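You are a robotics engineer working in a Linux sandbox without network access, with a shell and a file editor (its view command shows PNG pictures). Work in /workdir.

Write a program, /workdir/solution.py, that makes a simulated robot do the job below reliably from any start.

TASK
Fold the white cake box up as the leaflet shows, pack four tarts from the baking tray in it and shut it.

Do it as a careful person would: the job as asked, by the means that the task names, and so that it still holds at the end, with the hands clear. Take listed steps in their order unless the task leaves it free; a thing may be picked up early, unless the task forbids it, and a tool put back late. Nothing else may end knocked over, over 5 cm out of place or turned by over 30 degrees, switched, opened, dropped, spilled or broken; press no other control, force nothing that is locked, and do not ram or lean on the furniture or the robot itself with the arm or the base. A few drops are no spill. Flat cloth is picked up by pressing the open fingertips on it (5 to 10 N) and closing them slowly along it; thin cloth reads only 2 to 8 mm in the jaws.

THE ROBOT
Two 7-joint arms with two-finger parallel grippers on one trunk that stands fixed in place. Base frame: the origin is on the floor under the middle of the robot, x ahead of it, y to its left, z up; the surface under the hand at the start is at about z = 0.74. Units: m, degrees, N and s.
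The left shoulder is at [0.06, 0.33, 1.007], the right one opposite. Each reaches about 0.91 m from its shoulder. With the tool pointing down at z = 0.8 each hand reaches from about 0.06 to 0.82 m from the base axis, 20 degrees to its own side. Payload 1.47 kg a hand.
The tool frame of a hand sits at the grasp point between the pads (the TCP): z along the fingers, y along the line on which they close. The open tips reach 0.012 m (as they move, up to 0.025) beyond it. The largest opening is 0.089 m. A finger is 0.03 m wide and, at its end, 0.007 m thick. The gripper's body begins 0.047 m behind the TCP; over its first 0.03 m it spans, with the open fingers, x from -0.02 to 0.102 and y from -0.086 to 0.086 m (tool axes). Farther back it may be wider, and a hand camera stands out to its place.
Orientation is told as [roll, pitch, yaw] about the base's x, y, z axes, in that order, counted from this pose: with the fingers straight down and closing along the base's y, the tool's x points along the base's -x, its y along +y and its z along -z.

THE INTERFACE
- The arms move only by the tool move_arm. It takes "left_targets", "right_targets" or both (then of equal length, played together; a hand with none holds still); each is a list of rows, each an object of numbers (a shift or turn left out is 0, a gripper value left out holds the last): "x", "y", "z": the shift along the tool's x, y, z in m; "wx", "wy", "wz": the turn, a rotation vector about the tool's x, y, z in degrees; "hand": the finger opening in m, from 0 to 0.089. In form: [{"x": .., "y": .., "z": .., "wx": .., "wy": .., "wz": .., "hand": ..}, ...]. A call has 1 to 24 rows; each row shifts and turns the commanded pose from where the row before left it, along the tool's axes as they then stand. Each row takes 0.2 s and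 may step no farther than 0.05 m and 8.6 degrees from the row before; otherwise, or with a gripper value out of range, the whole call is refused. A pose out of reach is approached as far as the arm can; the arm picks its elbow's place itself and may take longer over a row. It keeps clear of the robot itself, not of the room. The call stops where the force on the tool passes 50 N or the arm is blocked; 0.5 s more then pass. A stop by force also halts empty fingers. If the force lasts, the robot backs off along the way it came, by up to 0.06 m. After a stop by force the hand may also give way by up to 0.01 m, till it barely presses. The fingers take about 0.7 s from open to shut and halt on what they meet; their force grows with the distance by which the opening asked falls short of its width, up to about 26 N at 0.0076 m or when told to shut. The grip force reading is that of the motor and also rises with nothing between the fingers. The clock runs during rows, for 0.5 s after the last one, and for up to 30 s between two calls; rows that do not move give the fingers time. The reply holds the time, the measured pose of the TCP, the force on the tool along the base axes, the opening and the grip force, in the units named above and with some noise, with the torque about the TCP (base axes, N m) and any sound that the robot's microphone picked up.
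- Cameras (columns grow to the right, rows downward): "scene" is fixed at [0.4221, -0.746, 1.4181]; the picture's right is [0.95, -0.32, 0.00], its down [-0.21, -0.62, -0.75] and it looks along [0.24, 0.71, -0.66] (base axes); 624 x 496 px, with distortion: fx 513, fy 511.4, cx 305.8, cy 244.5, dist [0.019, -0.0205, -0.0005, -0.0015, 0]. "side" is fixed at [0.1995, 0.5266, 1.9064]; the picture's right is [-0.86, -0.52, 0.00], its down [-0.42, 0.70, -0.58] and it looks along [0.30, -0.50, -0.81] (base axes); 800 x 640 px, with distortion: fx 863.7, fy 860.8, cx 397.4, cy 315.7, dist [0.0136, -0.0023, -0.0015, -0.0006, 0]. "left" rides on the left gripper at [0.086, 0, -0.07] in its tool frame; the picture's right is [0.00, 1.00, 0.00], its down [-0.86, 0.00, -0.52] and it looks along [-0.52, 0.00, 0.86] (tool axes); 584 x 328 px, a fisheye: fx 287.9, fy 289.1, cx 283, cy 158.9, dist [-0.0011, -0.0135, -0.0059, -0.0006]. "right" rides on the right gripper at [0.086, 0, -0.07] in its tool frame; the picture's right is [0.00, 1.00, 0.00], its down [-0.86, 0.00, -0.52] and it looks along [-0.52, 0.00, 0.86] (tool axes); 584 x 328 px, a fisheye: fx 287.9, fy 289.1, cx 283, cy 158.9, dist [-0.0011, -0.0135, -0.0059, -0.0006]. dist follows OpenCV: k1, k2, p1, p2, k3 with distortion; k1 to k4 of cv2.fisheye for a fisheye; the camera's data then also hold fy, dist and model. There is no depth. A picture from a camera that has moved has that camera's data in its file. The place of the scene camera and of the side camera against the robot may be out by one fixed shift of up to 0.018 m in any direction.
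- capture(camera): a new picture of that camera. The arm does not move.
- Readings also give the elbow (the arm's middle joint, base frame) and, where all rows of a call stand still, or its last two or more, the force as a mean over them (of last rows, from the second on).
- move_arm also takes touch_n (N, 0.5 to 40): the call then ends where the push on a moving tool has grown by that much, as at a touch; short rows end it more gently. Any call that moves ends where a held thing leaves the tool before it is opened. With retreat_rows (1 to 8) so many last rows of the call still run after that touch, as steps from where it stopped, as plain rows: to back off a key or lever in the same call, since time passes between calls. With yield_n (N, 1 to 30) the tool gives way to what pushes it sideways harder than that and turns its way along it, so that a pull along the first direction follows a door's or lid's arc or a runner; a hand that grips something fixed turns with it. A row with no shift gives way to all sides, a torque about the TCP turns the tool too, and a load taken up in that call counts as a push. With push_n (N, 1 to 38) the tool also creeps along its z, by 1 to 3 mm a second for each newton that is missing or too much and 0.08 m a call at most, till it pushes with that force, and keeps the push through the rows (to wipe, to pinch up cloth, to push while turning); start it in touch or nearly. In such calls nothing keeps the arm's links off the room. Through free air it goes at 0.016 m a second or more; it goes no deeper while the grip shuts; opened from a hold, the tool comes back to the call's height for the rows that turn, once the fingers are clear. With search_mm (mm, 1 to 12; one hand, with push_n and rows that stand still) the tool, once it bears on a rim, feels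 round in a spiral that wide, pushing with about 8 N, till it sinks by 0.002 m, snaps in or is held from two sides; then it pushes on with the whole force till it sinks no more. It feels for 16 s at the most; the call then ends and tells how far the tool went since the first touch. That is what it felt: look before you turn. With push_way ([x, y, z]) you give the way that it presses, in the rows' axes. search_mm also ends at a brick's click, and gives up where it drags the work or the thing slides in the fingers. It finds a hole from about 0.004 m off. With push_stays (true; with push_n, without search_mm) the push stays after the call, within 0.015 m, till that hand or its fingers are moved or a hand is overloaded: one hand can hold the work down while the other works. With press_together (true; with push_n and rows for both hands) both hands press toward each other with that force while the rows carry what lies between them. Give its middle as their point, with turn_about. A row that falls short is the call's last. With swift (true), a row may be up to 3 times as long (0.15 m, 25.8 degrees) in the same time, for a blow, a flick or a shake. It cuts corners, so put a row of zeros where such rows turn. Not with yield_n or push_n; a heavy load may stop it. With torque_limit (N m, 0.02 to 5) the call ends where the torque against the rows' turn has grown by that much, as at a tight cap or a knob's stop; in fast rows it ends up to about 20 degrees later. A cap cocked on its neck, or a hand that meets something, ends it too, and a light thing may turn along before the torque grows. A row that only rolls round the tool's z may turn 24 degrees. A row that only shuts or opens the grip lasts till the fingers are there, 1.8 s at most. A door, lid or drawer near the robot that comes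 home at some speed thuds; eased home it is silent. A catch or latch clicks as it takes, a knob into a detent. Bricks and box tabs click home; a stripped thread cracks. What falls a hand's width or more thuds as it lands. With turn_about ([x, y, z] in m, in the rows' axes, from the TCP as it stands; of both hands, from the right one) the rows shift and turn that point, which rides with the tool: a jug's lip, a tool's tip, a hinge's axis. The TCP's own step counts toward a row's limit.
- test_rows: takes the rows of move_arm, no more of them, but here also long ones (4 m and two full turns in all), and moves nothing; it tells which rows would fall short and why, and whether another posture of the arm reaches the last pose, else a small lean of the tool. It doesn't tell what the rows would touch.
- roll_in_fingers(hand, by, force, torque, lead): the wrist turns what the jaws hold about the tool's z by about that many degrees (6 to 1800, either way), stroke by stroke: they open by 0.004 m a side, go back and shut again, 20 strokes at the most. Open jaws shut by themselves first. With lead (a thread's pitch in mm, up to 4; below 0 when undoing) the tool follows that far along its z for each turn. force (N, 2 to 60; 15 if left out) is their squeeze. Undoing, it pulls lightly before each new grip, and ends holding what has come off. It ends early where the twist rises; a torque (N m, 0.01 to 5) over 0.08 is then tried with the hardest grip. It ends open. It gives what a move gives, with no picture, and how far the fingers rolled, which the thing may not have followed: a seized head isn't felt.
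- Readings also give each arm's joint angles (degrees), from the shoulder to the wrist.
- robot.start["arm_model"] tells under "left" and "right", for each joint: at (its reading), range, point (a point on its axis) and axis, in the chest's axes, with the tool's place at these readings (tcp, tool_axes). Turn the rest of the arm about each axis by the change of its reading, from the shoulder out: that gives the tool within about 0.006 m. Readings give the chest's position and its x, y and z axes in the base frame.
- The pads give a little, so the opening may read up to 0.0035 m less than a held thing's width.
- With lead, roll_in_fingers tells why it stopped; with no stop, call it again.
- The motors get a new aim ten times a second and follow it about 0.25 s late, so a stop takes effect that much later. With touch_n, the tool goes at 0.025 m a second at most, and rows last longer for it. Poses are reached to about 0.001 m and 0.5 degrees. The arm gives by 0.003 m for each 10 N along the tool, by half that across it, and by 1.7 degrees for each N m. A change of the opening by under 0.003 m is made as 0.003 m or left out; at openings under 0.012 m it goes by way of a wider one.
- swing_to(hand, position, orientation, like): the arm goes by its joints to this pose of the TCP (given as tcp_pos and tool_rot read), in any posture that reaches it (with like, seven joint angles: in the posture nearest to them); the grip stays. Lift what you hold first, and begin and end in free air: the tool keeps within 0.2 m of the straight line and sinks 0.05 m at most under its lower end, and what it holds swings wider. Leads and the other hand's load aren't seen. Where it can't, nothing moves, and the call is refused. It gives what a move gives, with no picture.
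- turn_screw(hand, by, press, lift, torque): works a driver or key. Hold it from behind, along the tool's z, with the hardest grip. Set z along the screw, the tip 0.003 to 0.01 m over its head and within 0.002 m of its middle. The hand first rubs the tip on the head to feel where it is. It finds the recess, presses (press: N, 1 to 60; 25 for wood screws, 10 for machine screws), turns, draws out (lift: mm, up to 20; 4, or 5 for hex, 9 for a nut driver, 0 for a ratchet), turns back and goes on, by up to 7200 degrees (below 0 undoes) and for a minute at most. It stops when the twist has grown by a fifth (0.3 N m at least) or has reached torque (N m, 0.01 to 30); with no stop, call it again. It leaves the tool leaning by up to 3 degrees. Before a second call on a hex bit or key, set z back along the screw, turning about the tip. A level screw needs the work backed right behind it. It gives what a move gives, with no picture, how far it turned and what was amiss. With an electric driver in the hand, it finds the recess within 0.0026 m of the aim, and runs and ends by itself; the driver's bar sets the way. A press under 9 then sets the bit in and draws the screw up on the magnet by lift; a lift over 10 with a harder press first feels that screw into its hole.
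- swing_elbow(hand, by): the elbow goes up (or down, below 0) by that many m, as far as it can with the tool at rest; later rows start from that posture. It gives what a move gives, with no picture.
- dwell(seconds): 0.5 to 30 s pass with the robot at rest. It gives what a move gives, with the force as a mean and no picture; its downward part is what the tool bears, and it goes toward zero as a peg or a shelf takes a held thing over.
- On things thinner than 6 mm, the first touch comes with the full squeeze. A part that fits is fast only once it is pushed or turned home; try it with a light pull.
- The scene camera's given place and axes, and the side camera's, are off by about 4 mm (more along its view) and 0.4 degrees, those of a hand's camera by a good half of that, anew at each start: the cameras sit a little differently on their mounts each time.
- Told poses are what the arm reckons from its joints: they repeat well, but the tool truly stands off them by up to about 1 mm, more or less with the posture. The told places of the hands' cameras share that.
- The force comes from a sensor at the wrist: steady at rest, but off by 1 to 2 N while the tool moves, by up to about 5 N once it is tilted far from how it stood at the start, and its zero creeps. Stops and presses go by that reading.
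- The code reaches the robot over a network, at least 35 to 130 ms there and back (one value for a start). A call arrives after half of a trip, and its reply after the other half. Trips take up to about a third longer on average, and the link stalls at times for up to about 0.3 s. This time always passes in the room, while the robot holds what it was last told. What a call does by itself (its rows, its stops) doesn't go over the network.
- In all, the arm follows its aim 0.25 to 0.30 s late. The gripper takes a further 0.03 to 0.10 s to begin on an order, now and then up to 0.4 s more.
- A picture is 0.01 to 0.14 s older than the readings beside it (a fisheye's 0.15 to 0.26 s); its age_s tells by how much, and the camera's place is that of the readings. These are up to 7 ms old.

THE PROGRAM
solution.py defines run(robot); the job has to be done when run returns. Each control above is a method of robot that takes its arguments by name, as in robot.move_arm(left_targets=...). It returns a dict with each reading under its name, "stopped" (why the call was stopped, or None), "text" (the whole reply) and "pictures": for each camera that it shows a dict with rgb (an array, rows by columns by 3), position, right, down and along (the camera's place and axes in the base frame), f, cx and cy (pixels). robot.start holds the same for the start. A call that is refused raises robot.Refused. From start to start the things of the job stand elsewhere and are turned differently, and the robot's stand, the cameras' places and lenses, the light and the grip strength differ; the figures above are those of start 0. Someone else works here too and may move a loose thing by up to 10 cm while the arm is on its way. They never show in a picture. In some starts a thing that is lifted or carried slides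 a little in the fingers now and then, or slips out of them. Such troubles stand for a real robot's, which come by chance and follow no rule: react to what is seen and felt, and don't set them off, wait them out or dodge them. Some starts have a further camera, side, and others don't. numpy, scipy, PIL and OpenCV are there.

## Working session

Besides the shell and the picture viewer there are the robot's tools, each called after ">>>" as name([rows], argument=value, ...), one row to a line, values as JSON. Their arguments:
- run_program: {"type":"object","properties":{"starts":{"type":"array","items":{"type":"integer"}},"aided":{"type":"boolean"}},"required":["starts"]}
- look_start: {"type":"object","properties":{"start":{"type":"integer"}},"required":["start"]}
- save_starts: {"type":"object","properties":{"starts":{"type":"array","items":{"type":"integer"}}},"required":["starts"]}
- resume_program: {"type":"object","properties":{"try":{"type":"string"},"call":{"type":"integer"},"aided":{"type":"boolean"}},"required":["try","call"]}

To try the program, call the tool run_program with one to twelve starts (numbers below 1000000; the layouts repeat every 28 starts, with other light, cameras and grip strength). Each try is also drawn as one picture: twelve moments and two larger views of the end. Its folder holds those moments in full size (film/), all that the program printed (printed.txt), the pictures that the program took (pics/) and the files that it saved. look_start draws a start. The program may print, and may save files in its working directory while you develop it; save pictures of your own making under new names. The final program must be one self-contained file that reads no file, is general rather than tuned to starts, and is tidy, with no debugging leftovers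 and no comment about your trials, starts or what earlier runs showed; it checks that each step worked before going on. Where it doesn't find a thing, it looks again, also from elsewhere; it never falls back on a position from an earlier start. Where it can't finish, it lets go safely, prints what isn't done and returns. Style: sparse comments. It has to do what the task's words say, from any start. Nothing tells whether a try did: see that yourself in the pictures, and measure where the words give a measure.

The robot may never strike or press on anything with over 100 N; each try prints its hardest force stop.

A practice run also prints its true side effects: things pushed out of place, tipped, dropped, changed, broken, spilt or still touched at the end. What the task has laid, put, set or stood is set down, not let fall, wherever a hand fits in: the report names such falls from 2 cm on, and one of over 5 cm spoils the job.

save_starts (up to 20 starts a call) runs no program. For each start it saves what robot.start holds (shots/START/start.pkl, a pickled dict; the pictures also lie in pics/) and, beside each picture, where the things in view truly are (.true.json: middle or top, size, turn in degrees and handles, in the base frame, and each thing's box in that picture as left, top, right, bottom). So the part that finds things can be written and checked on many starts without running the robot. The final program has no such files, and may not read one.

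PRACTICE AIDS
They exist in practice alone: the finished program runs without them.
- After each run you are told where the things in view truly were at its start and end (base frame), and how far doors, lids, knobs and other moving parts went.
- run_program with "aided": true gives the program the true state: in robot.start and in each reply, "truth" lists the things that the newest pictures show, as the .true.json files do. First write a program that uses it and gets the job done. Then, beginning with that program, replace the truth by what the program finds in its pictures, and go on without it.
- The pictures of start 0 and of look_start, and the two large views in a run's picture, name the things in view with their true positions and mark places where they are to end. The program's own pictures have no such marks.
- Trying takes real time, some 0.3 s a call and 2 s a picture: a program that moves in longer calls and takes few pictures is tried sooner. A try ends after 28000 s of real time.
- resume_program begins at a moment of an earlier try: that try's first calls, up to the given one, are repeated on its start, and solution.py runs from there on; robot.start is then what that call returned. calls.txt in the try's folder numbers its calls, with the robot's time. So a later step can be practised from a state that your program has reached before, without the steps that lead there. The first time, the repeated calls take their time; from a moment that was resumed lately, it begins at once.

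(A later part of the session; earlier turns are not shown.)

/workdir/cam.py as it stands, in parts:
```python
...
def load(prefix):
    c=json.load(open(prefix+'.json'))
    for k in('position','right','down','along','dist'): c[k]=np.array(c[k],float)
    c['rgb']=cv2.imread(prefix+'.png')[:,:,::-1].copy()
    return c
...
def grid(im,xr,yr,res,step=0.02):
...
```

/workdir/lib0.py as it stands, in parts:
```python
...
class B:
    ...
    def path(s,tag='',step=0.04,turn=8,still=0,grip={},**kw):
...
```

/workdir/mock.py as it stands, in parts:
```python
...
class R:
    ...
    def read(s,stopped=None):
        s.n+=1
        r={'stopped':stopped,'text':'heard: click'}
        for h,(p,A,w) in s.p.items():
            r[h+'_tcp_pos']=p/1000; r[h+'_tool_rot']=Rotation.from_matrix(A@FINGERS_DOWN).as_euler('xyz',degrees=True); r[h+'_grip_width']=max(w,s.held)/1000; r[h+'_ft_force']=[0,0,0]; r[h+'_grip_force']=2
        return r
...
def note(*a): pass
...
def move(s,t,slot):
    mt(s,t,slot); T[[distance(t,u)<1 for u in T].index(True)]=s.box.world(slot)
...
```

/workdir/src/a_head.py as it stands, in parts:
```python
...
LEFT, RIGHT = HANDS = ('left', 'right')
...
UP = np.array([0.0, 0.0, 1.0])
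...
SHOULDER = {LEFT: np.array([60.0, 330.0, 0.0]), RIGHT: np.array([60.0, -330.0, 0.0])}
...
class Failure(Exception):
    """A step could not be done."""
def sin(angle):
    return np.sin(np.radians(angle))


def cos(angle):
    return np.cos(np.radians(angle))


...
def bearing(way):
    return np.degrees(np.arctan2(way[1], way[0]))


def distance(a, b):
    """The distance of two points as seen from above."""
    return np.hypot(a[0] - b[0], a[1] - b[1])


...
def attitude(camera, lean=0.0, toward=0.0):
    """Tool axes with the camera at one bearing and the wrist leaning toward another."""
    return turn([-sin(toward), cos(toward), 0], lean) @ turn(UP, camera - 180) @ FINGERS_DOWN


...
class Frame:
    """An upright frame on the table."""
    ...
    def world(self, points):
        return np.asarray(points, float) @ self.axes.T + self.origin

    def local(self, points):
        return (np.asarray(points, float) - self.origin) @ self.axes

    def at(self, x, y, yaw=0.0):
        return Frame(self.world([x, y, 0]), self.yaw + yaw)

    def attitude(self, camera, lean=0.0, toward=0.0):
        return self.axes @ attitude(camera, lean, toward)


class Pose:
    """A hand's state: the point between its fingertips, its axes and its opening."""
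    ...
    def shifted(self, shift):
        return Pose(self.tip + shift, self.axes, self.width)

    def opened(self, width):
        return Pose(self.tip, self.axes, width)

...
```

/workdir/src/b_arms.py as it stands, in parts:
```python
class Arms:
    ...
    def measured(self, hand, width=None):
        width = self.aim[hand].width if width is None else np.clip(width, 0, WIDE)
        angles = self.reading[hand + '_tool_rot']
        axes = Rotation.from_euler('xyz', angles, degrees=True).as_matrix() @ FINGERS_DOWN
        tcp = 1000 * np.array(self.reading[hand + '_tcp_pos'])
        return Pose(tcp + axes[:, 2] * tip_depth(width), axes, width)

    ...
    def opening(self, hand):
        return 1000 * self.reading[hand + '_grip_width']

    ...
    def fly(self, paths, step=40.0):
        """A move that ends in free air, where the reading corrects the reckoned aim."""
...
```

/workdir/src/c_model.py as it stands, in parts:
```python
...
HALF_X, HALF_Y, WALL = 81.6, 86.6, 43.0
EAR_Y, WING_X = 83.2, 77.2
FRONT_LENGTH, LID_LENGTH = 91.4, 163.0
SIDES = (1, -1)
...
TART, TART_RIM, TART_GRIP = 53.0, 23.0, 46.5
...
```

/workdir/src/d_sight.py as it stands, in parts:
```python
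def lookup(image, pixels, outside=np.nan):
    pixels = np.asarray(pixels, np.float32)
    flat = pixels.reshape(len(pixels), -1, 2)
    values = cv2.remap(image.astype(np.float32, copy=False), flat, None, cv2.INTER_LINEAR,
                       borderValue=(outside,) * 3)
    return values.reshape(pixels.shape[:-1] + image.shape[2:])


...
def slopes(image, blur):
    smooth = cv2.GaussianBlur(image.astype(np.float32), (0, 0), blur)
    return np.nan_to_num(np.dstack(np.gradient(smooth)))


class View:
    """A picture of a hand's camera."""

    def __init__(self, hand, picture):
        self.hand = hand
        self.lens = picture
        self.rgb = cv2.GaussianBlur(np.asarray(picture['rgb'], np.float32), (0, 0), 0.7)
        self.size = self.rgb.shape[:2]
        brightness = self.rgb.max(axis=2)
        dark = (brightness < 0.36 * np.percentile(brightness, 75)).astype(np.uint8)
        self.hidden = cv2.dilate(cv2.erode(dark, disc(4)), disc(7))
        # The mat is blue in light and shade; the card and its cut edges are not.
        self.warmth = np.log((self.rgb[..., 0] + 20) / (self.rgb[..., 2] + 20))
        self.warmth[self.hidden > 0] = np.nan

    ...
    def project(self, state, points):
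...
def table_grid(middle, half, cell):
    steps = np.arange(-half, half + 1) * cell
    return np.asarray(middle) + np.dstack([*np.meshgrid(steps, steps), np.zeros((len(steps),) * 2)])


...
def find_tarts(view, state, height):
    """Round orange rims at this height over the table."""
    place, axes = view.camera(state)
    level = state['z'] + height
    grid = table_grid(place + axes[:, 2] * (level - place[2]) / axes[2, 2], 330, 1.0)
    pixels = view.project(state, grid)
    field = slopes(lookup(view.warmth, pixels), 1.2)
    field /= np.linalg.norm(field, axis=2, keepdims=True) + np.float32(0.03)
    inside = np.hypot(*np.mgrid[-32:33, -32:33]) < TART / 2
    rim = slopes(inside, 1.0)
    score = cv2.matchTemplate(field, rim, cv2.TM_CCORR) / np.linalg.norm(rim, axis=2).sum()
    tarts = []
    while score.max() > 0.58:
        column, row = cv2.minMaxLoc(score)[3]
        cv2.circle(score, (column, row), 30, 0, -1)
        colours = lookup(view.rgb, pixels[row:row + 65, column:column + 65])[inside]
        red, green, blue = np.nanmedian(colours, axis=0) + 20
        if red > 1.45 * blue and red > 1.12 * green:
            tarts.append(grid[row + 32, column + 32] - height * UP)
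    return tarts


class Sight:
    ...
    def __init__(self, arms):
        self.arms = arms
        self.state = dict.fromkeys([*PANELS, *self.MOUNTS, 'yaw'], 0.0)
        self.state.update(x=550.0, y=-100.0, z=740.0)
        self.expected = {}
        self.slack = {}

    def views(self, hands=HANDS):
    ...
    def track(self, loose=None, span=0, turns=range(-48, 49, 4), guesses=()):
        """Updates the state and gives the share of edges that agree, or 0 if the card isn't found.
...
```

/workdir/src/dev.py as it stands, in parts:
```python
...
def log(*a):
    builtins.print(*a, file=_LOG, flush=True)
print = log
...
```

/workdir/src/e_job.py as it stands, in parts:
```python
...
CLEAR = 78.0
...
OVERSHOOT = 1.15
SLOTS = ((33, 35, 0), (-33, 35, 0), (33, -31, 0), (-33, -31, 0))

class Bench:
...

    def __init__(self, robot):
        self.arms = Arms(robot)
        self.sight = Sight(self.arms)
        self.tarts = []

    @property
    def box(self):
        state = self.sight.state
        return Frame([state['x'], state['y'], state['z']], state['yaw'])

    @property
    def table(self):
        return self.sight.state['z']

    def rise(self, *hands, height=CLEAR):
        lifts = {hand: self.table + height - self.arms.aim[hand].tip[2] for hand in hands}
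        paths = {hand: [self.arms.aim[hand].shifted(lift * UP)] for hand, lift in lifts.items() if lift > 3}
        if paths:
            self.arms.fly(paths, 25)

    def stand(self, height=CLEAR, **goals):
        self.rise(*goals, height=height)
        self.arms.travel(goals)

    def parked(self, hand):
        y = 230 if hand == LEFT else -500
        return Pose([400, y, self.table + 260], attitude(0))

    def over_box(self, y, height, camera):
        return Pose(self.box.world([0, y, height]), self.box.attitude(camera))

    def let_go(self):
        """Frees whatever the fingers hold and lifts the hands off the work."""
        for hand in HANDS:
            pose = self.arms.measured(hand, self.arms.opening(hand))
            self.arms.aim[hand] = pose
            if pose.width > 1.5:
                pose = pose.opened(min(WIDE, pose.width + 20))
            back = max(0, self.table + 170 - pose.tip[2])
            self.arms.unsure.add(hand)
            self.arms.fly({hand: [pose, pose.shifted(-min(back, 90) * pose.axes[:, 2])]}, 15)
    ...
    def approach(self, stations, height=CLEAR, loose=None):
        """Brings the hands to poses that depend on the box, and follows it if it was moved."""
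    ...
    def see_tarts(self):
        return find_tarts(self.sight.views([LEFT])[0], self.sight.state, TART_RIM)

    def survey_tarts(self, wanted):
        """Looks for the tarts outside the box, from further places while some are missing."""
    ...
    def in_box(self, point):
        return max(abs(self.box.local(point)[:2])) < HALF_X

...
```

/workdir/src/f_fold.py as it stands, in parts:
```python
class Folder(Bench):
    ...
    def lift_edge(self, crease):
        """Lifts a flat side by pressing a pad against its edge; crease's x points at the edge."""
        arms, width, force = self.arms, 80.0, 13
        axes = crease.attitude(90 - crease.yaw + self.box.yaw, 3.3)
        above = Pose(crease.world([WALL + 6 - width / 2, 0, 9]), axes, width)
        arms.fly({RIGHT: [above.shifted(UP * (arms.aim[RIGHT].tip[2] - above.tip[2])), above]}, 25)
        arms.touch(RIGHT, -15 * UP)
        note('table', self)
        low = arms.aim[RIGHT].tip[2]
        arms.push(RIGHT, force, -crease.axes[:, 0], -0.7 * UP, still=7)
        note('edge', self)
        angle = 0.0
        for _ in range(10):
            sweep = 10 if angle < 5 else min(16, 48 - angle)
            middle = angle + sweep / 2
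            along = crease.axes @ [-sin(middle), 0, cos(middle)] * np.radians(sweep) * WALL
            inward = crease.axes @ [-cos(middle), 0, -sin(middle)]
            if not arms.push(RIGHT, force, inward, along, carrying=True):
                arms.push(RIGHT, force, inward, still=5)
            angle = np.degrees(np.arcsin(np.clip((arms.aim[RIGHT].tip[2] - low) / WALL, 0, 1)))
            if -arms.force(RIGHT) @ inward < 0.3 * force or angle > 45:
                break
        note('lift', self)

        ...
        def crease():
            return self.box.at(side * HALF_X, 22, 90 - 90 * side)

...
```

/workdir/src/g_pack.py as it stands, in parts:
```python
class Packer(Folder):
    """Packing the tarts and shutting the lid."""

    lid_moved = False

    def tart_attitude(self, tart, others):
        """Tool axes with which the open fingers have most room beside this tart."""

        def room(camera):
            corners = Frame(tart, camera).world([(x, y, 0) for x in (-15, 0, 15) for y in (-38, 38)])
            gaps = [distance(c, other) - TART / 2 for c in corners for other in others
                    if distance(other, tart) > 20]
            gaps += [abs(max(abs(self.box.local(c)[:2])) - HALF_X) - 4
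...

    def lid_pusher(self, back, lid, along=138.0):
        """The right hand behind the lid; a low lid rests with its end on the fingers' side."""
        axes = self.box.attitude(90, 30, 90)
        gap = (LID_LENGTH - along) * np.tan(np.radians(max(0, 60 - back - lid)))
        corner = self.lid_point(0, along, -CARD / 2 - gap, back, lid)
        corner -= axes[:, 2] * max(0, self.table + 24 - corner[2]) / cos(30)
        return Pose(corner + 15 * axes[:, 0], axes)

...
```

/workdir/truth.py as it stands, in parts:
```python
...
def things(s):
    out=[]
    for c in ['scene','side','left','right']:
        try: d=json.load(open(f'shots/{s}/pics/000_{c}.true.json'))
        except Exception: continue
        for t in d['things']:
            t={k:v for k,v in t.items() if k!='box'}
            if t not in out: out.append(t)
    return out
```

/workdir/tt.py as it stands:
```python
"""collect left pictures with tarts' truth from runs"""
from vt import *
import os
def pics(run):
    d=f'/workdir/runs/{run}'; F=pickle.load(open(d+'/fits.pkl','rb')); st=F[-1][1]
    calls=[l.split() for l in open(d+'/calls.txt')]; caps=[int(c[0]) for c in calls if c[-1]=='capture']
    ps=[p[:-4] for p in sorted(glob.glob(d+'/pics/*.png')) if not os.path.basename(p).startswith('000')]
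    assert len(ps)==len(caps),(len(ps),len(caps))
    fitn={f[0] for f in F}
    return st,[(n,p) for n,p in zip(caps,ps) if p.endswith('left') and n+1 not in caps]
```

```bash
cd /workdir && ./L 040 ' (table|edge|lift) |left the tool' | awk '/####/{print; next} /left the tool/{printf "!"; next} {print}' | grep -v '^$' | cut -c1-110 | grep -E '####|edge|lift' | head -90
```

```text
#### 040_start1 02:40:21 calls 407
53 edge R(82,22,1)F(12,0,4)w83.6 box(-1,1,0) 
57 lift R(62,24,36)F(10,3,4)w83.3 box(-3,2,1) rs=54 
82 edge R(-82,23,5)F(-13,1,-1)w82.9 box(1,2,0) ls=5 
85 lift R(-65,24,34)F(-10,2,4)w83.3 box(1,2,0) ls=50 
!!!!#### 040_start10 02:40:21 calls 436
53 edge R(82,21,1)F(13,-2,4)w82.8 box(-0,1,0) 
57 lift R(63,24,35)F(10,2,5)w82.3 box(-1,1,1) rs=53 
82 edge R(-83,23,5)F(-12,0,-0)w82.3 box(0,0,-0) ls=6 
85 lift R(-66,23,34)F(-10,1,6)w82.3 box(0,0,-0) ls=51 
#### 040_start11 02:40:21 calls 171
54 edge R(82,22,1)F(14,-1,6)w82.5 box(-0,1,0) 
!!!!!!66 lift R(52,25,3)F(0,-0,2)w79.7 box(-2,2,1) 
Trouble with "fold up the first side": the edge slipped off the finger.
90 edge R(83,22,1)F(13,-1,6)w82.5 box(-0,1,0) 
!!!!!100 lift R(53,23,3)F(0,-0,2)w79.2 box(-2,2,1) 
Trouble with "fold up the first side": the edge slipped off the finger.
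124 edge R(83,22,1)F(13,1,6)w82.7 box(-0,2,0) 
!!!!!134 lift R(57,23,4)F(1,-0,2)w79.2 box(-1,2,1) 
Trouble with "fold up the first side": the edge slipped off the finger.
158 edge R(83,22,1)F(14,-0,8)w82.5 box(1,1,1) 
!!!!166 lift R(54,24,4)F(1,2,4)w78.8 box(-1,1,1) 
Trouble with "fold up the first side": the edge slipped off the finger.
#### 040_start17 02:40:21 calls 407
54 edge R(82,22,1)F(12,-1,5)w82.8 box(0,1,0) 
58 lift R(64,24,35)F(10,2,5)w82.4 box(-2,1,1) rs=53 
82 edge R(-82,22,5)F(-14,-1,-1)w82.4 box(0,0,-0) ls=5 
85 lift R(-67,23,34)F(-11,1,5)w82.4 box(1,0,-0) ls=49 
!!!!#### 040_start18 02:40:21 calls 428
66 edge R(82,22,1)F(13,-1,5)w82.7 box(-0,0,-0) 
70 lift R(63,23,36)F(10,2,5)w82.5 box(-1,0,1) rs=52 
94 edge R(-82,23,5)F(-12,0,0)w82.5 box(0,1,-0) ls=5 
97 lift R(-67,24,33)F(-11,1,5)w82.5 box(0,1,-0) ls=49 
!!!!#### 040_start19 02:40:21 calls 404
53 edge R(82,22,1)F(13,-1,4)w82.9 box(-0,-0,-0) 
57 lift R(63,24,36)F(10,3,5)w82.4 box(-1,1,1) rs=53 
82 edge R(-83,22,5)F(-13,-0,-0)w82.4 box(-0,1,0) ls=5 
85 lift R(-67,23,33)F(-11,1,5)w82.4 box(1,1,-1) ls=49 
!#### 040_start2 02:40:21 calls 467
53 edge R(82,22,1)F(13,1,4)w82.9 box(-0,2,1) 
!!!!!!!67 lift R(53,24,4)F(1,-1,1)w80.3 box(-2,2,1) 
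Trouble with "fold up the first side": the edge slipped off the finger.
91 edge R(82,22,1)F(12,-1,4)w82.9 box(-0,1,-0) 
95 lift R(63,24,36)F(11,3,6)w82.9 box(-1,2,1) rs=54 
120 edge R(-83,23,6)F(-12,0,-0)w81.9 box(1,-0,0) ls=5 
123 lift R(-67,23,34)F(-11,1,5)w82.6 box(1,1,-1) ls=49 
!#### 040_start21 02:40:21 calls 572
91 edge R(82,22,1)F(12,0,5)w82.8 box(-1,-1,1) 
95 lift R(62,23,36)F(10,4,5)w82.3 box(-2,-0,1) rs=54 
120 edge R(-82,21,5)F(-14,1,-1)w82.3 box(-0,-1,0) ls=5 
124 lift R(-65,22,35)F(-11,2,6)w82.8 box(1,-1,-1) ls=53 
!#### 040_start25 02:40:21 calls 402
53 edge R(82,22,0)F(12,-1,4)w83.3 box(0,-0,0) 
57 lift R(63,24,35)F(9,2,4)w82.3 box(-2,1,1) rs=53 
82 edge R(-82,22,3)F(-12,0,0)w82.8 box(1,0,-1) ls=3 
85 lift R(-66,23,32)F(-11,2,4)w83.3 box(1,1,-1) ls=48 
!#### 040_start4 02:40:21 calls 439
54 edge R(82,22,1)F(13,-1,4)w83.1 box(0,-0,0) 
58 lift R(63,23,36)F(10,2,6)w82.8 box(-1,1,1) rs=54 
84 edge R(-82,22,6)F(-12,0,0)w82.5 box(1,1,0) ls=5 
87 lift R(-65,22,34)F(-11,1,4)w82.8 box(1,1,0) ls=50 
```

```bash
cd /workdir && cat > e.py <<'EOF'
def sub(f,a,b,n=1):
    f='/workdir/src/'+f; s=open(f).read(); assert s.count(a)>=1,(f,a); assert n!=1 or s.count(a)==1,('many',f,a); open(f,'w').write(s.replace(a,b))
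def between(f,a,b,new):
    f='/workdir/src/'+f; s=open(f).read(); i=s.index(a); j=s.index(b,i); open(f,'w').write(s[:i]+new+s[j:])
EOF
cp -r src src_040
python3 - <<'EOF'
from e import *
sub('f_fold.py','''        axes = crease.attitude(90 - crease.yaw + self.box.yaw, 3.3)
''','''        # The lean keeps the idle finger off the card; a push away from the robot takes some of it out.
        axes = crease.attitude(90 - crease.yaw + self.box.yaw, 4.5 - crease.axes[0, 0])
''')
sub('f_fold.py','[WALL + 6 - width / 2, 0, 9]','[WALL + 6 - width / 2, 0, 10]')
sub('d_sight.py','''class View:
''','''def warmth_of(rgb):
    """Low on the mat, which is blue in light and shade; higher on card, and highest on pastry."""
    return np.log((rgb[..., 0] + 20) / (rgb[..., 2] + 20))


class View:
''')
sub('d_sight.py','''        # The mat is blue in light and shade; the card and its cut edges are not.
        self.warmth = np.log((self.rgb[..., 0] + 20) / (self.rgb[..., 2] + 20))
''','''        self.warmth = warmth_of(self.rgb)
''')
sub('d_sight.py','field = slopes(lookup(view.warmth, pixels), 1.2)','field = slopes(lookup(warmth_of(view.rgb), pixels), 1.2)')
EOF
cat > t1.py <<'EOF'
from tt import *
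import sys
src=open('/workdir/src/d_sight.py').read().replace('while score.max() > 0.58:','while score.max() > 0.40:\n        sc=score.max()').replace('tarts.append(grid[row + 32, column + 32] - height * UP)','tarts.append(np.r_[grid[row + 32, column + 32][:2],sc,red/blue,red/green])').replace('if red > 1.45 * blue and red > 1.12 * green','if True')
exec(src)
good=[];bad=[]
for run in sorted(os.listdir('runs')):
    if not run.startswith(('039','040')): continue
    st,ps=pics(run)
    for n,p in ps:
        T=[np.array(t['centre'])*1000 for t in json.load(open(p+'.true.json')) if t['name']=='tart'] if os.path.exists(p+'.true.json') else None
        v=View('left',load(p)); f=find_tarts(v,st,TART_RIM)
        B=Frame([st['x'],st['y'],st['z']],st['yaw'])
        print(run,n,' '.join('(%.0f,%.0f %.2f %.1f%s)'%(*B.local([*t[:2],0])[:2],t[2],t[3],'' if t[3]>1.45 and t[4]>1.12 else ' X') for t in f if max(abs(B.local([*t[:2],0])[:2]))<90))
EOF
python3 t1.py > t1.out; grep -c . t1.out; grep '(' t1.out | grep -E 'start(2|10|4) ' | head -60
```

```text
271
040_start10 302 (33,38 0.67 1.9)
040_start10 321 (-31,41 0.81 1.9) (33,38 0.73 1.9)
040_start10 340 (-31,41 0.82 1.9) (35,-24 0.81 2.0) (33,38 0.71 1.9)
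040_start10 359 (-32,41 0.82 1.9) (-33,-24 0.81 1.9) (35,-24 0.81 2.0) (33,38 0.72 1.9)
040_start10 361 (-34,-25 0.77 1.8)
040_start10 376 (-32,40 0.81 1.9) (35,-25 0.81 2.0) (-32,-25 0.80 1.9) (32,38 0.76 1.9)
040_start10 378 (-35,-24 0.77 1.8)
040_start10 393 (-32,40 0.82 1.9) (-33,-25 0.81 1.9) (35,-25 0.80 2.0) (33,38 0.72 1.9)
040_start2 343 (33,35 0.69 2.6)
040_start2 362 (-33,36 0.81 2.5) (33,35 0.71 2.6)
040_start2 370 (-33,35 0.74 2.3) (35,36 0.74 2.3)
040_start2 387 (33,35 0.70 2.5) (-51,31 0.68 2.5)
040_start2 389 (-52,35 0.53 2.6)
040_start2 393 (33,35 0.69 2.5) (-51,31 0.68 2.5)
040_start2 395 (-52,35 0.54 2.6) (33,36 0.40 2.7)
040_start2 399 (33,35 0.71 2.5) (-51,31 0.67 2.5)
040_start2 407 (35,36 0.73 2.3) (-25,61 0.71 2.3) (-35,31 0.43 2.2)
040_start2 424 (33,36 0.69 2.5) (-33,35 0.49 2.3)
040_start2 441 (33,35 0.71 2.5) (-32,36 0.51 2.3)
040_start2 458 (33,35 0.74 2.6) (-32,35 0.49 2.3)
040_start4 306 (34,41 0.71 2.2)
040_start4 326 (-33,40 0.81 2.2) (35,41 0.69 2.2)
040_start4 346 (32,-26 0.82 2.3) (-32,40 0.81 2.2) (35,40 0.72 2.2)
040_start4 365 (-33,39 0.82 2.2) (32,-25 0.81 2.3) (-31,-26 0.80 2.2) (35,41 0.70 2.2)
```

```bash
cd /workdir && grep -v 'start2 ' t1.out | grep -oE '\([^)]*\)' | awk '{print $2, $4}' | sort | uniq -c | tr '\n' ';' | tr -s ' '; echo; cat mock.py
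```

```text
 3 0.63 ; 4 0.64 ; 1 0.65 ; 5 0.66 ; 4 0.67 ; 5 0.68 ; 2 0.69 ; 4 0.70 ; 7 0.71 ; 3 0.72 ; 4 0.73 ; 2 0.74 ; 2 0.75 ; 3 0.76 ; 2 0.77 ; 8 0.80 ; 23 0.81 ; 54 0.82 ;
"""Kinematic dry run: catches code errors, tells hand-to-hand gaps and reach."""
import glob,sys
for f in sorted(glob.glob('/workdir/src/[a-z]_*.py')): exec(compile(open(f).read(),f,'exec'))
from scipy.spatial import cKDTree
def boxpts(x0,x1,y,d0,d1):
    g=np.stack(np.meshgrid(np.linspace(x0,x1,6),np.linspace(-y,y,7),-np.linspace(d0,d1,6)),-1).reshape(-1,3); return g
def cloud(w):
    a=np.radians(np.arange(0,360,20)); cyl=[[r*np.cos(t),r*np.sin(t),-d] for t in a for d,r in [(d,46) for d in range(150,240,15)]+[(d,62) for d in range(240,320,15)]]
    return np.vstack([boxpts(-15,15,w/2+8,0,38),boxpts(-20,20,50+w*0.4,38,72),boxpts(-38,38,52,72,150),boxpts(40,104,18,80,120),cyl])
class R:
    class Refused(Exception): pass
    def __init__(s):
        s.p={LEFT:[np.array([430.,180,1020]),FINGERS_DOWN,89.],RIGHT:[np.array([430.,-150,1000]),FINGERS_DOWN,89.]}; s.t=0; s.reset(); s.held=0; s.n=0
    def reset(s): s.gap=(999,0); s.reach={h:0 for h in HANDS}; s.low=999
    def read(s,stopped=None):
        s.n+=1
        r={'stopped':stopped,'text':'heard: click'}
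        for h,(p,A,w) in s.p.items():
            r[h+'_tcp_pos']=p/1000; r[h+'_tool_rot']=Rotation.from_matrix(A@FINGERS_DOWN).as_euler('xyz',degrees=True); r[h+'_grip_width']=max(w,s.held)/1000; r[h+'_ft_force']=[0,0,0]; r[h+'_grip_force']=2
        return r
    def dwell(s,seconds): s.t+=seconds; return s.read()
    def swing_to(s,hand,position,orientation,like): s.p[hand][:2]=1000*np.array(position),FINGERS_DOWN; return s.read()
    def move_arm(s,**k):
        import inspect; fs=[f.function for f in inspect.stack(0)]
        s.held=3 if 'bend' in fs or 'crease_front' in fs else 10 if 'pinch' in fs or 'roll_front' in fs else 0
        rows={h:k[h+'_targets'] for h in HANDS if h+'_targets' in k}; n={len(v) for v in rows.values()}; assert len(n)==1 and max(n)<=24
        s.t+=0.6
        for i in range(max(n)):
            s.t+=0.2
            for h,v in rows.items():
                r=v[i]; p,A,w=s.p[h]; d=np.array([r['x'],r['y'],r['z']]); t=np.array([r['wx'],r['wy'],r['wz']]); assert np.linalg.norm(d)<=0.05 and np.linalg.norm(t)<=8.6
                s.p[h]=[p+A@d*1000,A@Rotation.from_rotvec(t,degrees=True).as_matrix(),1000*r['hand'] if 'hand' in r else w]
                s.reach[h]=max(s.reach[h],np.linalg.norm(p-247*A[:,2]-SHOULDER[h]-1007*UP))
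            C=[cloud(w)@A.T+p+A[:,2]*tip_depth(w) for p,A,w in s.p.values()]
            s.gap=min(s.gap,(round(cKDTree(C[0]).query(C[1])[0].min()),[f for f in fs if f not in('move_arm','move','fly','travel','stand')][0]),key=lambda g:g[0])
            low=min(c[:,2].min() for c in C)-740; s.low=min(s.low,low)
            if 'touch_n' in k and 'move_tart' not in fs and (C[HANDS.index(h)][:,2].min()<743 or i==max(n)-1): return s.read('touch')
        return s.read()
def note(*a): pass
note_fit=note
def note_trouble(job): raise SystemExit
def note_step(job,name):
    print('  gap',robot.gap,'wrist',[round(v) for v in robot.reach.values()],'low %.0f'%robot.low,'t %.0f'%robot.t,robot.n); robot.reset(); print(name,end='')
def track(s,loose=None,span=0,turns=None,guesses=()):
    if guesses: s.state.update(guesses[0])
    if s.state['yaw']==0: s.state.update(x=650,y=-210,yaw=float(sys.argv[1]) if sys.argv[1:] else 52)
    s.state['z']=740
    return True
Sight.track=track; Sight.views=lambda s,h=HANDS:[]; Sight.calibrate=lambda s,v:True
T=[np.array([x,y,740.]) for x in(650,740) for y in(60,150)]
Bench.see_tarts=lambda s:list(T); Packer.holds_tart=lambda s:True
mt=Packer.move_tart
def move(s,t,slot):
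    mt(s,t,slot); T[[distance(t,u)<1 for u in T].index(True)]=s.box.world(slot)
Packer.move_tart=move
robot=R(); run(robot); note_step(None,'\n')
```

```bash
cd /workdir && python3 - <<'EOF'
from e import *
sub('d_sight.py','score.max() > 0.58','score.max() > 0.52')
between('g_pack.py','''    lid_moved = False
''','''    def lid_pusher(''','''    def __init__(self, robot):
        super().__init__(robot)
        self.blocked_bearings = []
        self.filled = set()
        self.lid_moved = False

    def tart_grip(self, tart):
        """The most room that the open fingers can have beside this tart, the camera's bearing and the axes."""

        def room(camera):
            corners = Frame(tart, camera).world([(x, y, 0) for x in (-15, 0, 15) for y in (-38, 38)])
            gaps = [distance(c, other) - TART / 2 for c in corners for other in self.tarts
                    if distance(other, tart) > 20]
            gaps += [abs(max(abs(self.box.local(c)[:2])) - HALF_X) - 4
                     if self.in_box(c) == self.in_box(tart) else -9 for c in corners]
            blocked = sum(cos(camera - other) ** 4 for other in self.blocked_bearings)
            return min(8, *gaps) - abs(camera - 225) / 100 - lean * abs(sin(camera - toward)) / 2 - 6 * blocked

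        lean = np.clip((distance(tart, SHOULDER[LEFT]) - 690) / 4, 0, 28)
        toward = bearing(SHOULDER[LEFT] - tart)
        camera = max(range(150, 316, 15), key=room)
        return room(camera), camera, attitude(camera, lean, toward)

    def holds_tart(self):
        view, pose = self.sight.views([LEFT])[0], self.arms.measured(LEFT)
        spots = table_grid(pose.tip + 8 * UP, 6, 2.5)
        red, _, blue = np.median(lookup(view.rgb, view.project(self.sight.state, spots)), axis=(0, 1)) + 20
        note('holds', self, round(red / blue, 2), self.arms.reading['left_grip_force'])
        return red > 1.4 * blue

    def take_tart(self, surveyed):
        """Grips a tart gently and gives the grip, or None if the tart has moved or can't be got at."""
        arms = self.arms
        _, camera, axes = self.tart_grip(surveyed)
        self.stand(left=Pose(surveyed + CLEAR * UP, axes, 66))
        arms.fly({LEFT: [Pose(surveyed + 50 * UP, axes, 66)]}, 15)
        tart = min(self.see_tarts(), key=lambda t: distance(t, surveyed), default=None)
        note('close', self, tart is not None and (tart - surveyed).round(1))
        if tart is None or distance(tart, surveyed) > 9:
            return None
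        grip = Pose(tart + 13 * UP, axes, 66)
        arms.fly({LEFT: [grip.shifted(22 * UP)]}, 15)
        arms.move({LEFT: [grip]}, 3, touch_n=3.5)
        note('down', self, self.box.local(tart).round())
        if arms.aim[LEFT].tip[2] > grip.tip[2] + 3:
            self.blocked_bearings.append(camera)
            return None
        self.blocked_bearings.clear()
        arms.move({LEFT: [grip.opened(width) for width in (58, 52, TART_GRIP)]}, still=2)
        grip = grip.opened(TART_GRIP)
        for _ in range(3):
            if arms.opening(LEFT) > TART_GRIP + 2.5:
                arms.move({LEFT: [grip]}, still=2)
        arms.aim[LEFT] = arms.aim[LEFT].opened(TART_GRIP)
        note('took', self, round(arms.opening(LEFT), 1), arms.reading['left_grip_force'])
        return grip

    def lower_tart(self, seat):
        """Tells whether the tart came down to its seat."""
        arms = self.arms
        above = seat.shifted(54 * UP)
        path = [arms.aim[LEFT].shifted(UP * (above.tip[2] - arms.aim[LEFT].tip[2])), above, seat.shifted(30 * UP)]
        arms.move({LEFT: path}, 14)
        arms.move({LEFT: [seat]}, 4, touch_n=3)
        note('set', self)
        return arms.aim[LEFT].tip[2] < seat.tip[2] + 10

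    def move_tart(self, tart, slot):
        arms = self.arms
        _, camera, axes = self.tart_grip(tart)

        def held(point):
            return Pose(self.box.world(point), self.box.attitude(45) @ attitude(camera).T @ axes, TART_GRIP)

        grip = self.take_tart(tart)
        if grip is None:
            return
        if self.box.local(tart)[1] < GATE + 10:
            path = [grip.shifted(19 * UP), held([slot[0], GATE, 32]), held([slot[0], GATE, 66])]
        else:
            path = [grip.shifted(53 * UP)]
        arms.move({LEFT: path}, 14)
        if self.holds_tart():
            if self.sight.track(span=130) and self.lower_tart(held(slot + 12.3 * UP)):
                self.filled.add(slot)
            else:
                self.lower_tart(grip)
        arms.move({LEFT: [arms.aim[LEFT].opened(60)]}, still=1)
        self.rise(LEFT, height=90)

    def packed_tarts(self):
        """The tarts in the box, seen from further sides while some are missing."""
        packed = []
        for camera in (45, 0, -45):
            spot = [25 * cos(camera), 25 * sin(camera) - 12, 135]
            self.approach(lambda: {LEFT: Pose(self.box.world(spot), self.box.attitude(camera), 66)})
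            packed += [tart for tart in self.see_tarts()
                       if self.in_box(tart) and all(distance(tart, known) > 35 for known in packed)]
            note('packed', self, [self.box.local(t)[:2].round().tolist() for t in packed])
            if len(packed) >= len(self.filled):
                break
        return packed

    def pack(self):
        self.stand(150, right=Pose(self.box.world([-60, 215, 230]), self.box.attitude(180)))
        for _ in range(10):
            packed = self.packed_tarts()
            free = [slot for slot in SLOTS if all(distance(self.box.world(slot), t) > 11 for t in packed)]
            astray = [t for t in packed if all(distance(self.box.world(slot), t) > 11 for slot in SLOTS)]
            if not free:
                return
            if astray:
                self.tarts = packed
                self.move_tart(astray[0], min(free, key=lambda s: distance(self.box.world(s), astray[0])))
                continue
            self.survey_tarts(len(free))
            if not self.tarts:
                raise Failure('no further tart is to be seen')
            gate = self.box.world([free[0][0], GATE, 0])
            self.move_tart(min(self.tarts, key=lambda t: (self.tart_grip(t)[0] < 2, distance(t, gate))), free[0])
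        raise Failure('the tarts do not come to stand in their places')

''')
sub('e_job.py','''SLOTS = (''','''GATE = -HALF_Y - 70
SLOTS = (''')
sub('c_model.py','FRONT_LENGTH, LID_LENGTH = 91.4, 163.0','LID_LENGTH = 163.0')
EOF
sed -i "s/'move_tart' not in fs/'move_tart' not in fs/" mock.py; python3 mock.py; ./mk; ./L 040 'left the tool|==' | grep -B1 'left the tool' | grep -v '^--' | cut -c1-90 | awk '/==/{s=$0; sub(/== [0-9]+ [0-9]+s/,"",s); next}{c[s]++}END{for(k in c)print c[k],k}'
```

```text
  gap (999, 0) wrist [0, 0] low 999 t 0 1
find the blank  gap (166, 'look_around') wrist [566, 483] low 220 t 6 6
lay the blank ready  gap (116, 'calibrate') wrist [700, 639] low 2 t 92 40
fold up the first side  gap (2, 'push') wrist [640, 447] low 1 t 122 56
fold up the second side  gap (8, 'lift_edge') wrist [631, 635] low 1 t 152 72
fold in the front ears  gap (67, 'fold_ears') wrist [679, 623] low 2 t 178 83
fold in the back ears  gap (49, 'fold_ears') wrist [624, 554] low 2 t 206 94
fold up the front wall  gap (37, 'raise_front') wrist [570, 493] low 2 t 246 113
roll the front wall over and lock it  gap (16, 'roll_front') wrist [639, 448] low 6 t 300 145
fold up the back wall  gap (82, 'fold_back') wrist [616, 522] low 14 t 326 155
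fold the wings and the flap  gap (75, 'bend') wrist [511, 605] low 2 t 384 181
crease the wings  gap (26, 'crease_wings') wrist [670, 618] low 3 t 427 200
pack four tarts  gap (66, 'lower_tart') wrist [692, 618] low 9 t 540 252
shut the lidThe box is folded, holds four tarts and is shut.
  gap (17, 'tuck_flap') wrist [629, 539] low 28 t 605 283

27  fold up the first side
7  roll the front wall over and lock it
11  pack four tarts
1  shut the lid
```

```bash
cd /workdir && ./L 040 '.' | awk '/####/{print} /==/{p=($0 ~ /pack|shut/)} p&&/!/{print}' | cut -c1-150 | head -50; sed 's#/workdir/src/#/workdir/src_040/#' mock.py > /tmp/mock_old.py; python3 /tmp/mock_old.py | grep side
```

```text
#### 040_start1 02:41:47 calls 407
   ! 293 stopped in row 5 (left hand): the held thing left the tool
   ! 332 stopped in row 5 (left hand): the held thing left the tool
#### 040_start10 02:41:47 calls 436
#### 040_start11 02:41:47 calls 171
#### 040_start17 02:41:47 calls 407
   ! 290 stopped in row 5 (left hand): the held thing left the tool
   ! 329 stopped in row 5 (left hand): the held thing left the tool
   ! 350 stopped in row 5 (left hand): the held thing left the tool
#### 040_start18 02:41:47 calls 428
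   ! 305 stopped in row 5 (left hand): the held thing left the tool
   ! 328 stopped in row 5 (left hand): the held thing left the tool
   ! 350 stopped in row 5 (left hand): the held thing left the tool
   ! 351 stopped in row 1 (left hand): the held thing left the tool
#### 040_start19 02:41:47 calls 404
#### 040_start2 02:41:47 calls 467
#### 040_start21 02:41:47 calls 572
#### 040_start25 02:41:47 calls 402
#### 040_start4 02:41:47 calls 439
   ! 293 stopped in row 5 (left hand): the held thing left the tool
   ! 313 stopped in row 5 (left hand): the held thing left the tool
   ! 426 stopped in row 3 (left hand): the held thing left the tool
fold up the first side  gap (3, 'lift_edge') wrist [640, 447] low 2 t 122 56
fold up the second side  gap (8, 'lift_edge') wrist [631, 635] low 2 t 152 72
```

```bash
cd /workdir && ./L 040_start18 '.' | awk '/==/{p=($0 ~ /pack/)} p' | grep -v fit | cut -c1-150 | head -50; sed -n '345,353p' runs/040_start18/calls.txt
```

```text
== 291 484s pack four tarts
296 packed L(-1,-12,134)F(0,-0,0)w66.4 R(-61,199,230)F(-0,-1,0) box(-0,1,0)  []
304 down L(-181,-326,13)F(0,-0,0)w66.4 box(-0,1,0)  [-182. -326.    0.]
   ! 305 stopped in row 5 (left hand): the held thing left the tool
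306 took box(-0,1,0)  47.2 3.4
309 holds L(33,-157,66)F(0,0,-0)w47.2 box(-0,1,0)  2.95 2.9
313 set L(32,36,13)F(1,-0,1)w47.2 box(-0,1,0) 
319 packed L(0,-10,135)F(0,-0,-0)w66.8 box(-0,1,0)  [[31.0, 35.0]]
327 down L(-235,-254,13)F(0,-0,0)w66.8 box(-0,1,0)  [-235. -253.    0.]
   ! 328 stopped in row 5 (left hand): the held thing left the tool
329 took box(-0,1,0)  47.6 3.6
331 holds L(-32,-156,66)F(0,0,-1)w47.6 box(-0,1,0)  3.05 2.9
335 set L(-32,36,12)F(-0,0,1)w47.6 box(-0,1,0) 
341 packed L(1,-10,135)F(0,0,0)w65.9 box(-0,1,0)  [[31.0, 34.0], [-31.0, 35.0]]
349 down L(-255,-378,13)F(-0,0,0)w65.9 box(-0,1,0)  [-255. -379.    0.]
   ! 350 stopped in row 5 (left hand): the held thing left the tool
   ! 351 stopped in row 1 (left hand): the held thing left the tool
352 took box(-0,1,0)  48.0 3.3
355 holds L(34,-156,66)F(0,0,-0)w47.6 box(-0,1,0)  3.0 3.1
359 set L(33,-30,12)F(-0,0,0)w47.6 box(-0,1,0) 
365 packed L(-0,-11,135)F(-0,0,0)w65.7 box(-0,1,0)  [[34.0, -31.0], [30.0, 34.0], [-32.0, 36.0]]
371 down L(-308,-306,13)F(0,0,0)w65.7 box(-0,1,0)  [-309. -305.    0.]
372 took box(-0,1,0)  47.2 3.3
375 holds L(-32,-156,65)F(0,0,-0)w47.2 box(-0,1,0)  2.8 3.6
379 set L(-34,-31,11)F(0,0,-0)w47.2 box(-0,1,0) 
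385 packed L(-0,-11,134)F(0,-0,0)w66.8 box(-0,1,0)  [[34.0, -31.0], [31.0, 34.0], [-31.0, 35.0], [-32.0, -32.0]]
345 562.8 s capture
346 565.1 s move_arm
347 565.3 s capture
348 566.6 s move_arm
349 569.3 s move_arm
350 571.3 s move_arm
351 572.5 s move_arm
352 573.7 s move_arm
353 579.2 s move_arm
```

>>> run_program(starts=[28,34,35,36,39,40,41,42,43,48,50,51], aided=true)

```text
start 28: the program ran to its end; ended at 697 s after 435 calls; force stops 0; side effects: none; picture: runs/041_start28/film.png
truly, at the start (base frame, m): white cake box middle [0.651, -0.235, 0.736], turned 91.0 degrees; tart middle [0.603, 0.118, 0.751], turned 143.0 degrees; white cake box inside top [0.649, -0.235, 0.737], turned 91.0 degrees; tart middle [0.691, 0.137, 0.751], turned 103.0 degrees; tart middle [0.584, 0.206, 0.751], turned -137.0 degrees; tart middle [0.671, 0.225, 0.751], turned -177.0 degrees; white cake box lid middle [0.44, -0.24, 0.736], turned to 0.0 degrees (shut 90.0, open 0.0); white cake box right lid wing middle [0.435, -0.146, 0.736], turned to 0.0 degrees (shut 90.0, open 0.0); white cake box back wall middle [0.543, -0.237, 0.736], turned to -0.0 degrees (shut 90.0, open 0.0); white cake box lid flap middle [0.341, -0.242, 0.736], turned to 0.0 degrees (shut 90.0, open 0.0); white cake box left lid wing middle [0.439, -0.333, 0.736], turned to 0.0 degrees (shut 90.0, open 0.0); white cake box right back ear middle [0.541, -0.135, 0.736], turned to 0.0 degrees (shut 90.0, open 0.0); white cake box left back ear middle [0.546, -0.34, 0.736], turned to 0.0 degrees (shut 90.0, open 0.0); baking tray middle [0.637, 0.171, 0.738], turned 103.0 degrees; white cake box right side middle [0.648, -0.132, 0.736], turned to 0.0 degrees (shut 90.0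, open 0.0); white cake box left side middle [0.653, -0.338, 0.736], turned to 0.0 degrees (shut 90.0, open 0.0)
truly, at the end (base frame, m): white cake box middle [0.456, -0.101, 0.736], turned 180.0 degrees; tart middle [0.422, -0.137, 0.75], turned 143.0 degrees; white cake box inside top [0.456, -0.103, 0.737], turned 180.0 degrees; tart middle [0.489, -0.138, 0.75], turned -137.0 degrees; tart middle [0.423, -0.071, 0.75], turned 102.0 degrees; tart middle [0.491, -0.07, 0.75], turned -177.0 degrees; white cake box wall top middle [0.456, -0.017, 0.779], turned to 88.2 degrees (shut 90.0, open 0.0); white cake box lid middle [0.456, -0.108, 0.779], turned to 93.0 degrees (shut 90.0, open 0.0); white cake box lid flap middle [0.456, -0.026, 0.762], turned to 86.5 degrees (shut 90.0, open 0.0); white cake box back wall middle [0.456, -0.189, 0.758], turned to 87.1 degrees (shut 90.0, open 0.0); white cake box front wall middle [0.456, -0.014, 0.758], turned to 89.3 degrees (shut 90.0, open 0.0); white cake box inner wall middle [0.456, -0.021, 0.758], turned to 90.9 degrees (shut 90.0, open 0.0); white cake box right back ear middle [0.399, -0.184, 0.758], turned to 89.3 degrees (shut 90.0, open 0.0); white cake box left back ear middle [0.514, -0.184, 0.758], turned to 89.3 degrees (shut 90.0, open 0.0); white cake box left front ear middle [0.511, -0.018, 0.758], turned to 89.5 degrees (shut 90.0, open 0.0); white cake box right front ear middle [0.402, -0.017, 0.758], turned to 89.5 degrees (shut 90.0, open 0.0)
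truly, parts that move: white cake box lid turns from 90 (shut) to 0 (open) degrees: 0 at the start, -0.9 to 93 on the way, 93 at the end; white cake box right lid wing turns from 90 (shut) to 0 (open) degrees: 0 at the start, -0.1 to 172 on the way, 91.1 at the end; white cake box back wall turns from 90 (shut) to 0 (open) degrees: -0 at the start, -1.9 to 90.6 on the way, 87.1 at the end; white cake box lid flap turns from 90 (shut) to 0 (open) degrees: 0 at the start, -13.2 to 115.4 on the way, 86.5 at the end; white cake box left lid wing turns from 90 (shut) to 0 (open) degrees: 0 at the start, 0 to 172 on the way, 92.1 at the end; white cake box right back ear turns from 90 (shut) to 0 (open) degrees: 0 at the start, -4.8 to 171.2 on the way, 89.3 at the end; white cake box left back ear turns from 90 (shut) to 0 (open) degrees: 0 at the start, -0.8 to 168.4 on the way, 89.3 at the end; white cake box right side turns from 90 (shut) to 0 (open) degrees: 0 at the start, 0 to 137.1 on the way, 89 at the end

start 34: the program ran to its end; ended at 724 s after 472 calls; force stops 0; side effects: none; picture: runs/041_start34/film.png
truly, at the start (base frame, m): white cake box middle [0.596, -0.144, 0.733], turned 143.0 degrees; tart middle [0.66, 0.187, 0.749], turned 174.0 degrees; white cake box inside top [0.595, -0.145, 0.735], turned 143.0 degrees; tart middle [0.57, 0.18, 0.749], turned -146.0 degrees; tart middle [0.577, 0.091, 0.749], turned 134.0 degrees; tart middle [0.667, 0.097, 0.749], turned 94.0 degrees; white cake box right back ear middle [0.449, -0.167, 0.733], turned to 0.0 degrees (shut 90.0, open 0.0); white cake box right lid wing middle [0.393, -0.258, 0.733], turned to 0.0 degrees (shut 90.0, open 0.0); baking tray middle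 [0.619, 0.139, 0.736], turned 94.0 degrees; white cake box back wall middle [0.531, -0.23, 0.733], turned to -0.0 degrees (shut 90.0, open 0.0); white cake box lid middle [0.469, -0.312, 0.733], turned to 0.0 degrees (shut 90.0, open 0.0); white cake box right front ear middle [0.581, 0.006, 0.733], turned to -0.0 degrees (shut 90.0, open 0.0); white cake box right side middle [0.514, -0.082, 0.733], turned to 0.0 degrees (shut 90.0, open 0.0); white cake box lid flap middle [0.409, -0.391, 0.733], turned to 0.0 degrees (shut 90.0, open 0.0); white cake box left lid wing middle [0.542, -0.371, 0.733], turned to 0.0 degrees (shut 90.0, open 0.0); white cake box left back ear middle [0.613, -0.292, 0.733], turned to 0.0 degrees (shut 90.0, open 0.0)
truly, at the end (base frame, m): white cake box middle [0.457, -0.103, 0.733], turned 180.0 degrees; tart middle [0.424, -0.137, 0.748], turned 133.0 degrees; white cake box inside top [0.457, -0.105, 0.735], turned 180.0 degrees; tart middle [0.489, -0.138, 0.748], turned -145.0 degrees; tart middle [0.424, -0.072, 0.748], turned 96.0 degrees; tart middle [0.491, -0.072, 0.748], turned 174.0 degrees; white cake box wall top middle [0.458, -0.019, 0.777], turned to 88.2 degrees (shut 90.0, open 0.0); white cake box lid middle [0.457, -0.11, 0.773], turned to 95.1 degrees (shut 90.0, open 0.0); white cake box back wall middle [0.457, -0.191, 0.755], turned to 87.2 degrees (shut 90.0, open 0.0); white cake box front wall middle [0.458, -0.016, 0.755], turned to 89.3 degrees (shut 90.0, open 0.0); white cake box inner wall middle [0.458, -0.023, 0.756], turned to 90.8 degrees (shut 90.0, open 0.0); white cake box lid flap middle [0.457, -0.028, 0.753], turned to 84.5 degrees (shut 90.0, open 0.0); white cake box right back ear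 middle [0.4, -0.186, 0.755], turned to 89.5 degrees (shut 90.0, open 0.0); white cake box left back ear middle [0.514, -0.187, 0.755], turned to 89.5 degrees (shut 90.0, open 0.0); white cake box right front ear middle [0.403, -0.019, 0.755], turned to 89.5 degrees (shut 90.0, open 0.0); white cake box left front ear middle [0.512, -0.02, 0.755], turned to 89.5 degrees (shut 90.0, open 0.0)
truly, parts that move: white cake box right back ear turns from 90 (shut) to 0 (open) degrees: 0 at the start, -5.2 to 171.9 on the way, 89.5 at the end; white cake box right lid wing turns from 90 (shut) to 0 (open) degrees: 0 at the start, 0 to 172 on the way, 90.3 at the end; white cake box back wall turns from 90 (shut) to 0 (open) degrees: -0 at the start, -2.1 to 90.6 on the way, 87.2 at the end; white cake box lid turns from 90 (shut) to 0 (open) degrees: 0 at the start, -1.8 to 95.1 on the way, 95.1 at the end; white cake box right front ear turns from 90 (shut) to 0 (open) degrees: -0 at the start, -5.3 to 146.5 on the way, 89.5 at the end; white cake box right side turns from 90 (shut) to 0 (open) degrees: 0 at the start, 0 to 137.1 on the way, 89.6 at the end; white cake box lid flap turns from 90 (shut) to 0 (open) degrees: 0 at the start, -17.8 to 110.8 on the way, 84.5 at the end; white cake box left lid wing turns from 90 (shut) to 0 (open) degrees: 0 at the start, 0 to 172 on the way, 90.3 at the end

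start 35: the program ran to its end; ended at 659 s after 411 calls; force stops 0; side effects: none; picture: runs/041_start35/film.png
truly, at the start (base frame, m): white cake box middle [0.649, -0.133, 0.75], turned -179.0 degrees; tart middle [0.674, 0.23, 0.765], turned -68.0 degrees; white cake box inside top [0.649, -0.134, 0.751], turned -179.0 degrees; tart middle [0.646, 0.144, 0.765], turned 12.0 degrees; tart middle [0.56, 0.173, 0.765], turned -28.0 degrees; tart middle [0.589, 0.258, 0.765], turned -108.0 degrees; baking tray middle [0.617, 0.201, 0.752], turned -108.0 degrees; white cake box right side middle [0.546, -0.134, 0.75], turned to 0.0 degrees (shut 90.0, open 0.0); white cake box right back ear middle [0.547, -0.241, 0.75], turned to 0.0 degrees (shut 90.0, open 0.0); white cake box right front ear middle [0.544, -0.024, 0.75], turned to -0.0 degrees (shut 90.0, open 0.0); yellow napkin middle [0.62, 0.479, 0.764], its own corners [[0.504, 0.525, 0.753], [0.54, 0.437, 0.749], [0.676, 0.382, 0.751], [0.652, 0.537, 0.753]], 33% lying open; white cake box right lid wing middle [0.558, -0.348, 0.75], turned to 0.0 degrees (shut 90.0, open 0.0); white cake box back wall middle [0.65, -0.241, 0.75], turned to -0.0 degrees (shut 90.0, open 0.0); white cake box front wall middle [0.647, -0.024, 0.75], turned to -0.0 degrees (shut 90.0, open 0.0); white cake box inner wall middle [0.647, 0.025, 0.75], turned to 0.0 degrees (shut 90.0, open 0.0); white cake box wall top middle [0.647, 0.001, 0.75], turned to -0.0 degrees (shut 90.0, open 0.0)
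truly, at the end (base frame, m): white cake box middle [0.456, -0.104, 0.75], turned 180.0 degrees; tart middle [0.423, -0.14, 0.764], turned -29.0 degrees; white cake box inside top [0.456, -0.106, 0.751], turned 180.0 degrees; tart middle [0.489, -0.139, 0.764], turned 12.0 degrees; tart middle [0.424, -0.072, 0.764], turned -109.0 degrees; tart middle [0.49, -0.072, 0.764], turned -68.0 degrees; white cake box wall top middle [0.456, -0.02, 0.793], turned to 88.6 degrees (shut 90.0, open 0.0); white cake box lid middle [0.456, -0.111, 0.792], turned to 93.1 degrees (shut 90.0, open 0.0); white cake box lid flap middle [0.456, -0.029, 0.775], turned to 86.3 degrees (shut 90.0, open 0.0); white cake box back wall middle [0.456, -0.192, 0.771], turned to 87.1 degrees (shut 90.0, open 0.0); white cake box front wall middle [0.456, -0.017, 0.771], turned to 89.3 degrees (shut 90.0, open 0.0); white cake box inner wall middle [0.456, -0.024, 0.772], turned to 90.4 degrees (shut 90.0, open 0.0); white cake box right back ear middle [0.399, -0.187, 0.772], turned to 89.3 degrees (shut 90.0, open 0.0); white cake box left back ear middle [0.513, -0.187, 0.772], turned to 89.3 degrees (shut 90.0, open 0.0); white cake box right front ear middle [0.402, -0.02, 0.772], turned to 89.5 degrees (shut 90.0, open 0.0); white cake box left front ear middle [0.511, -0.021, 0.772], turned to 89.5 degrees (shut 90.0, open 0.0)
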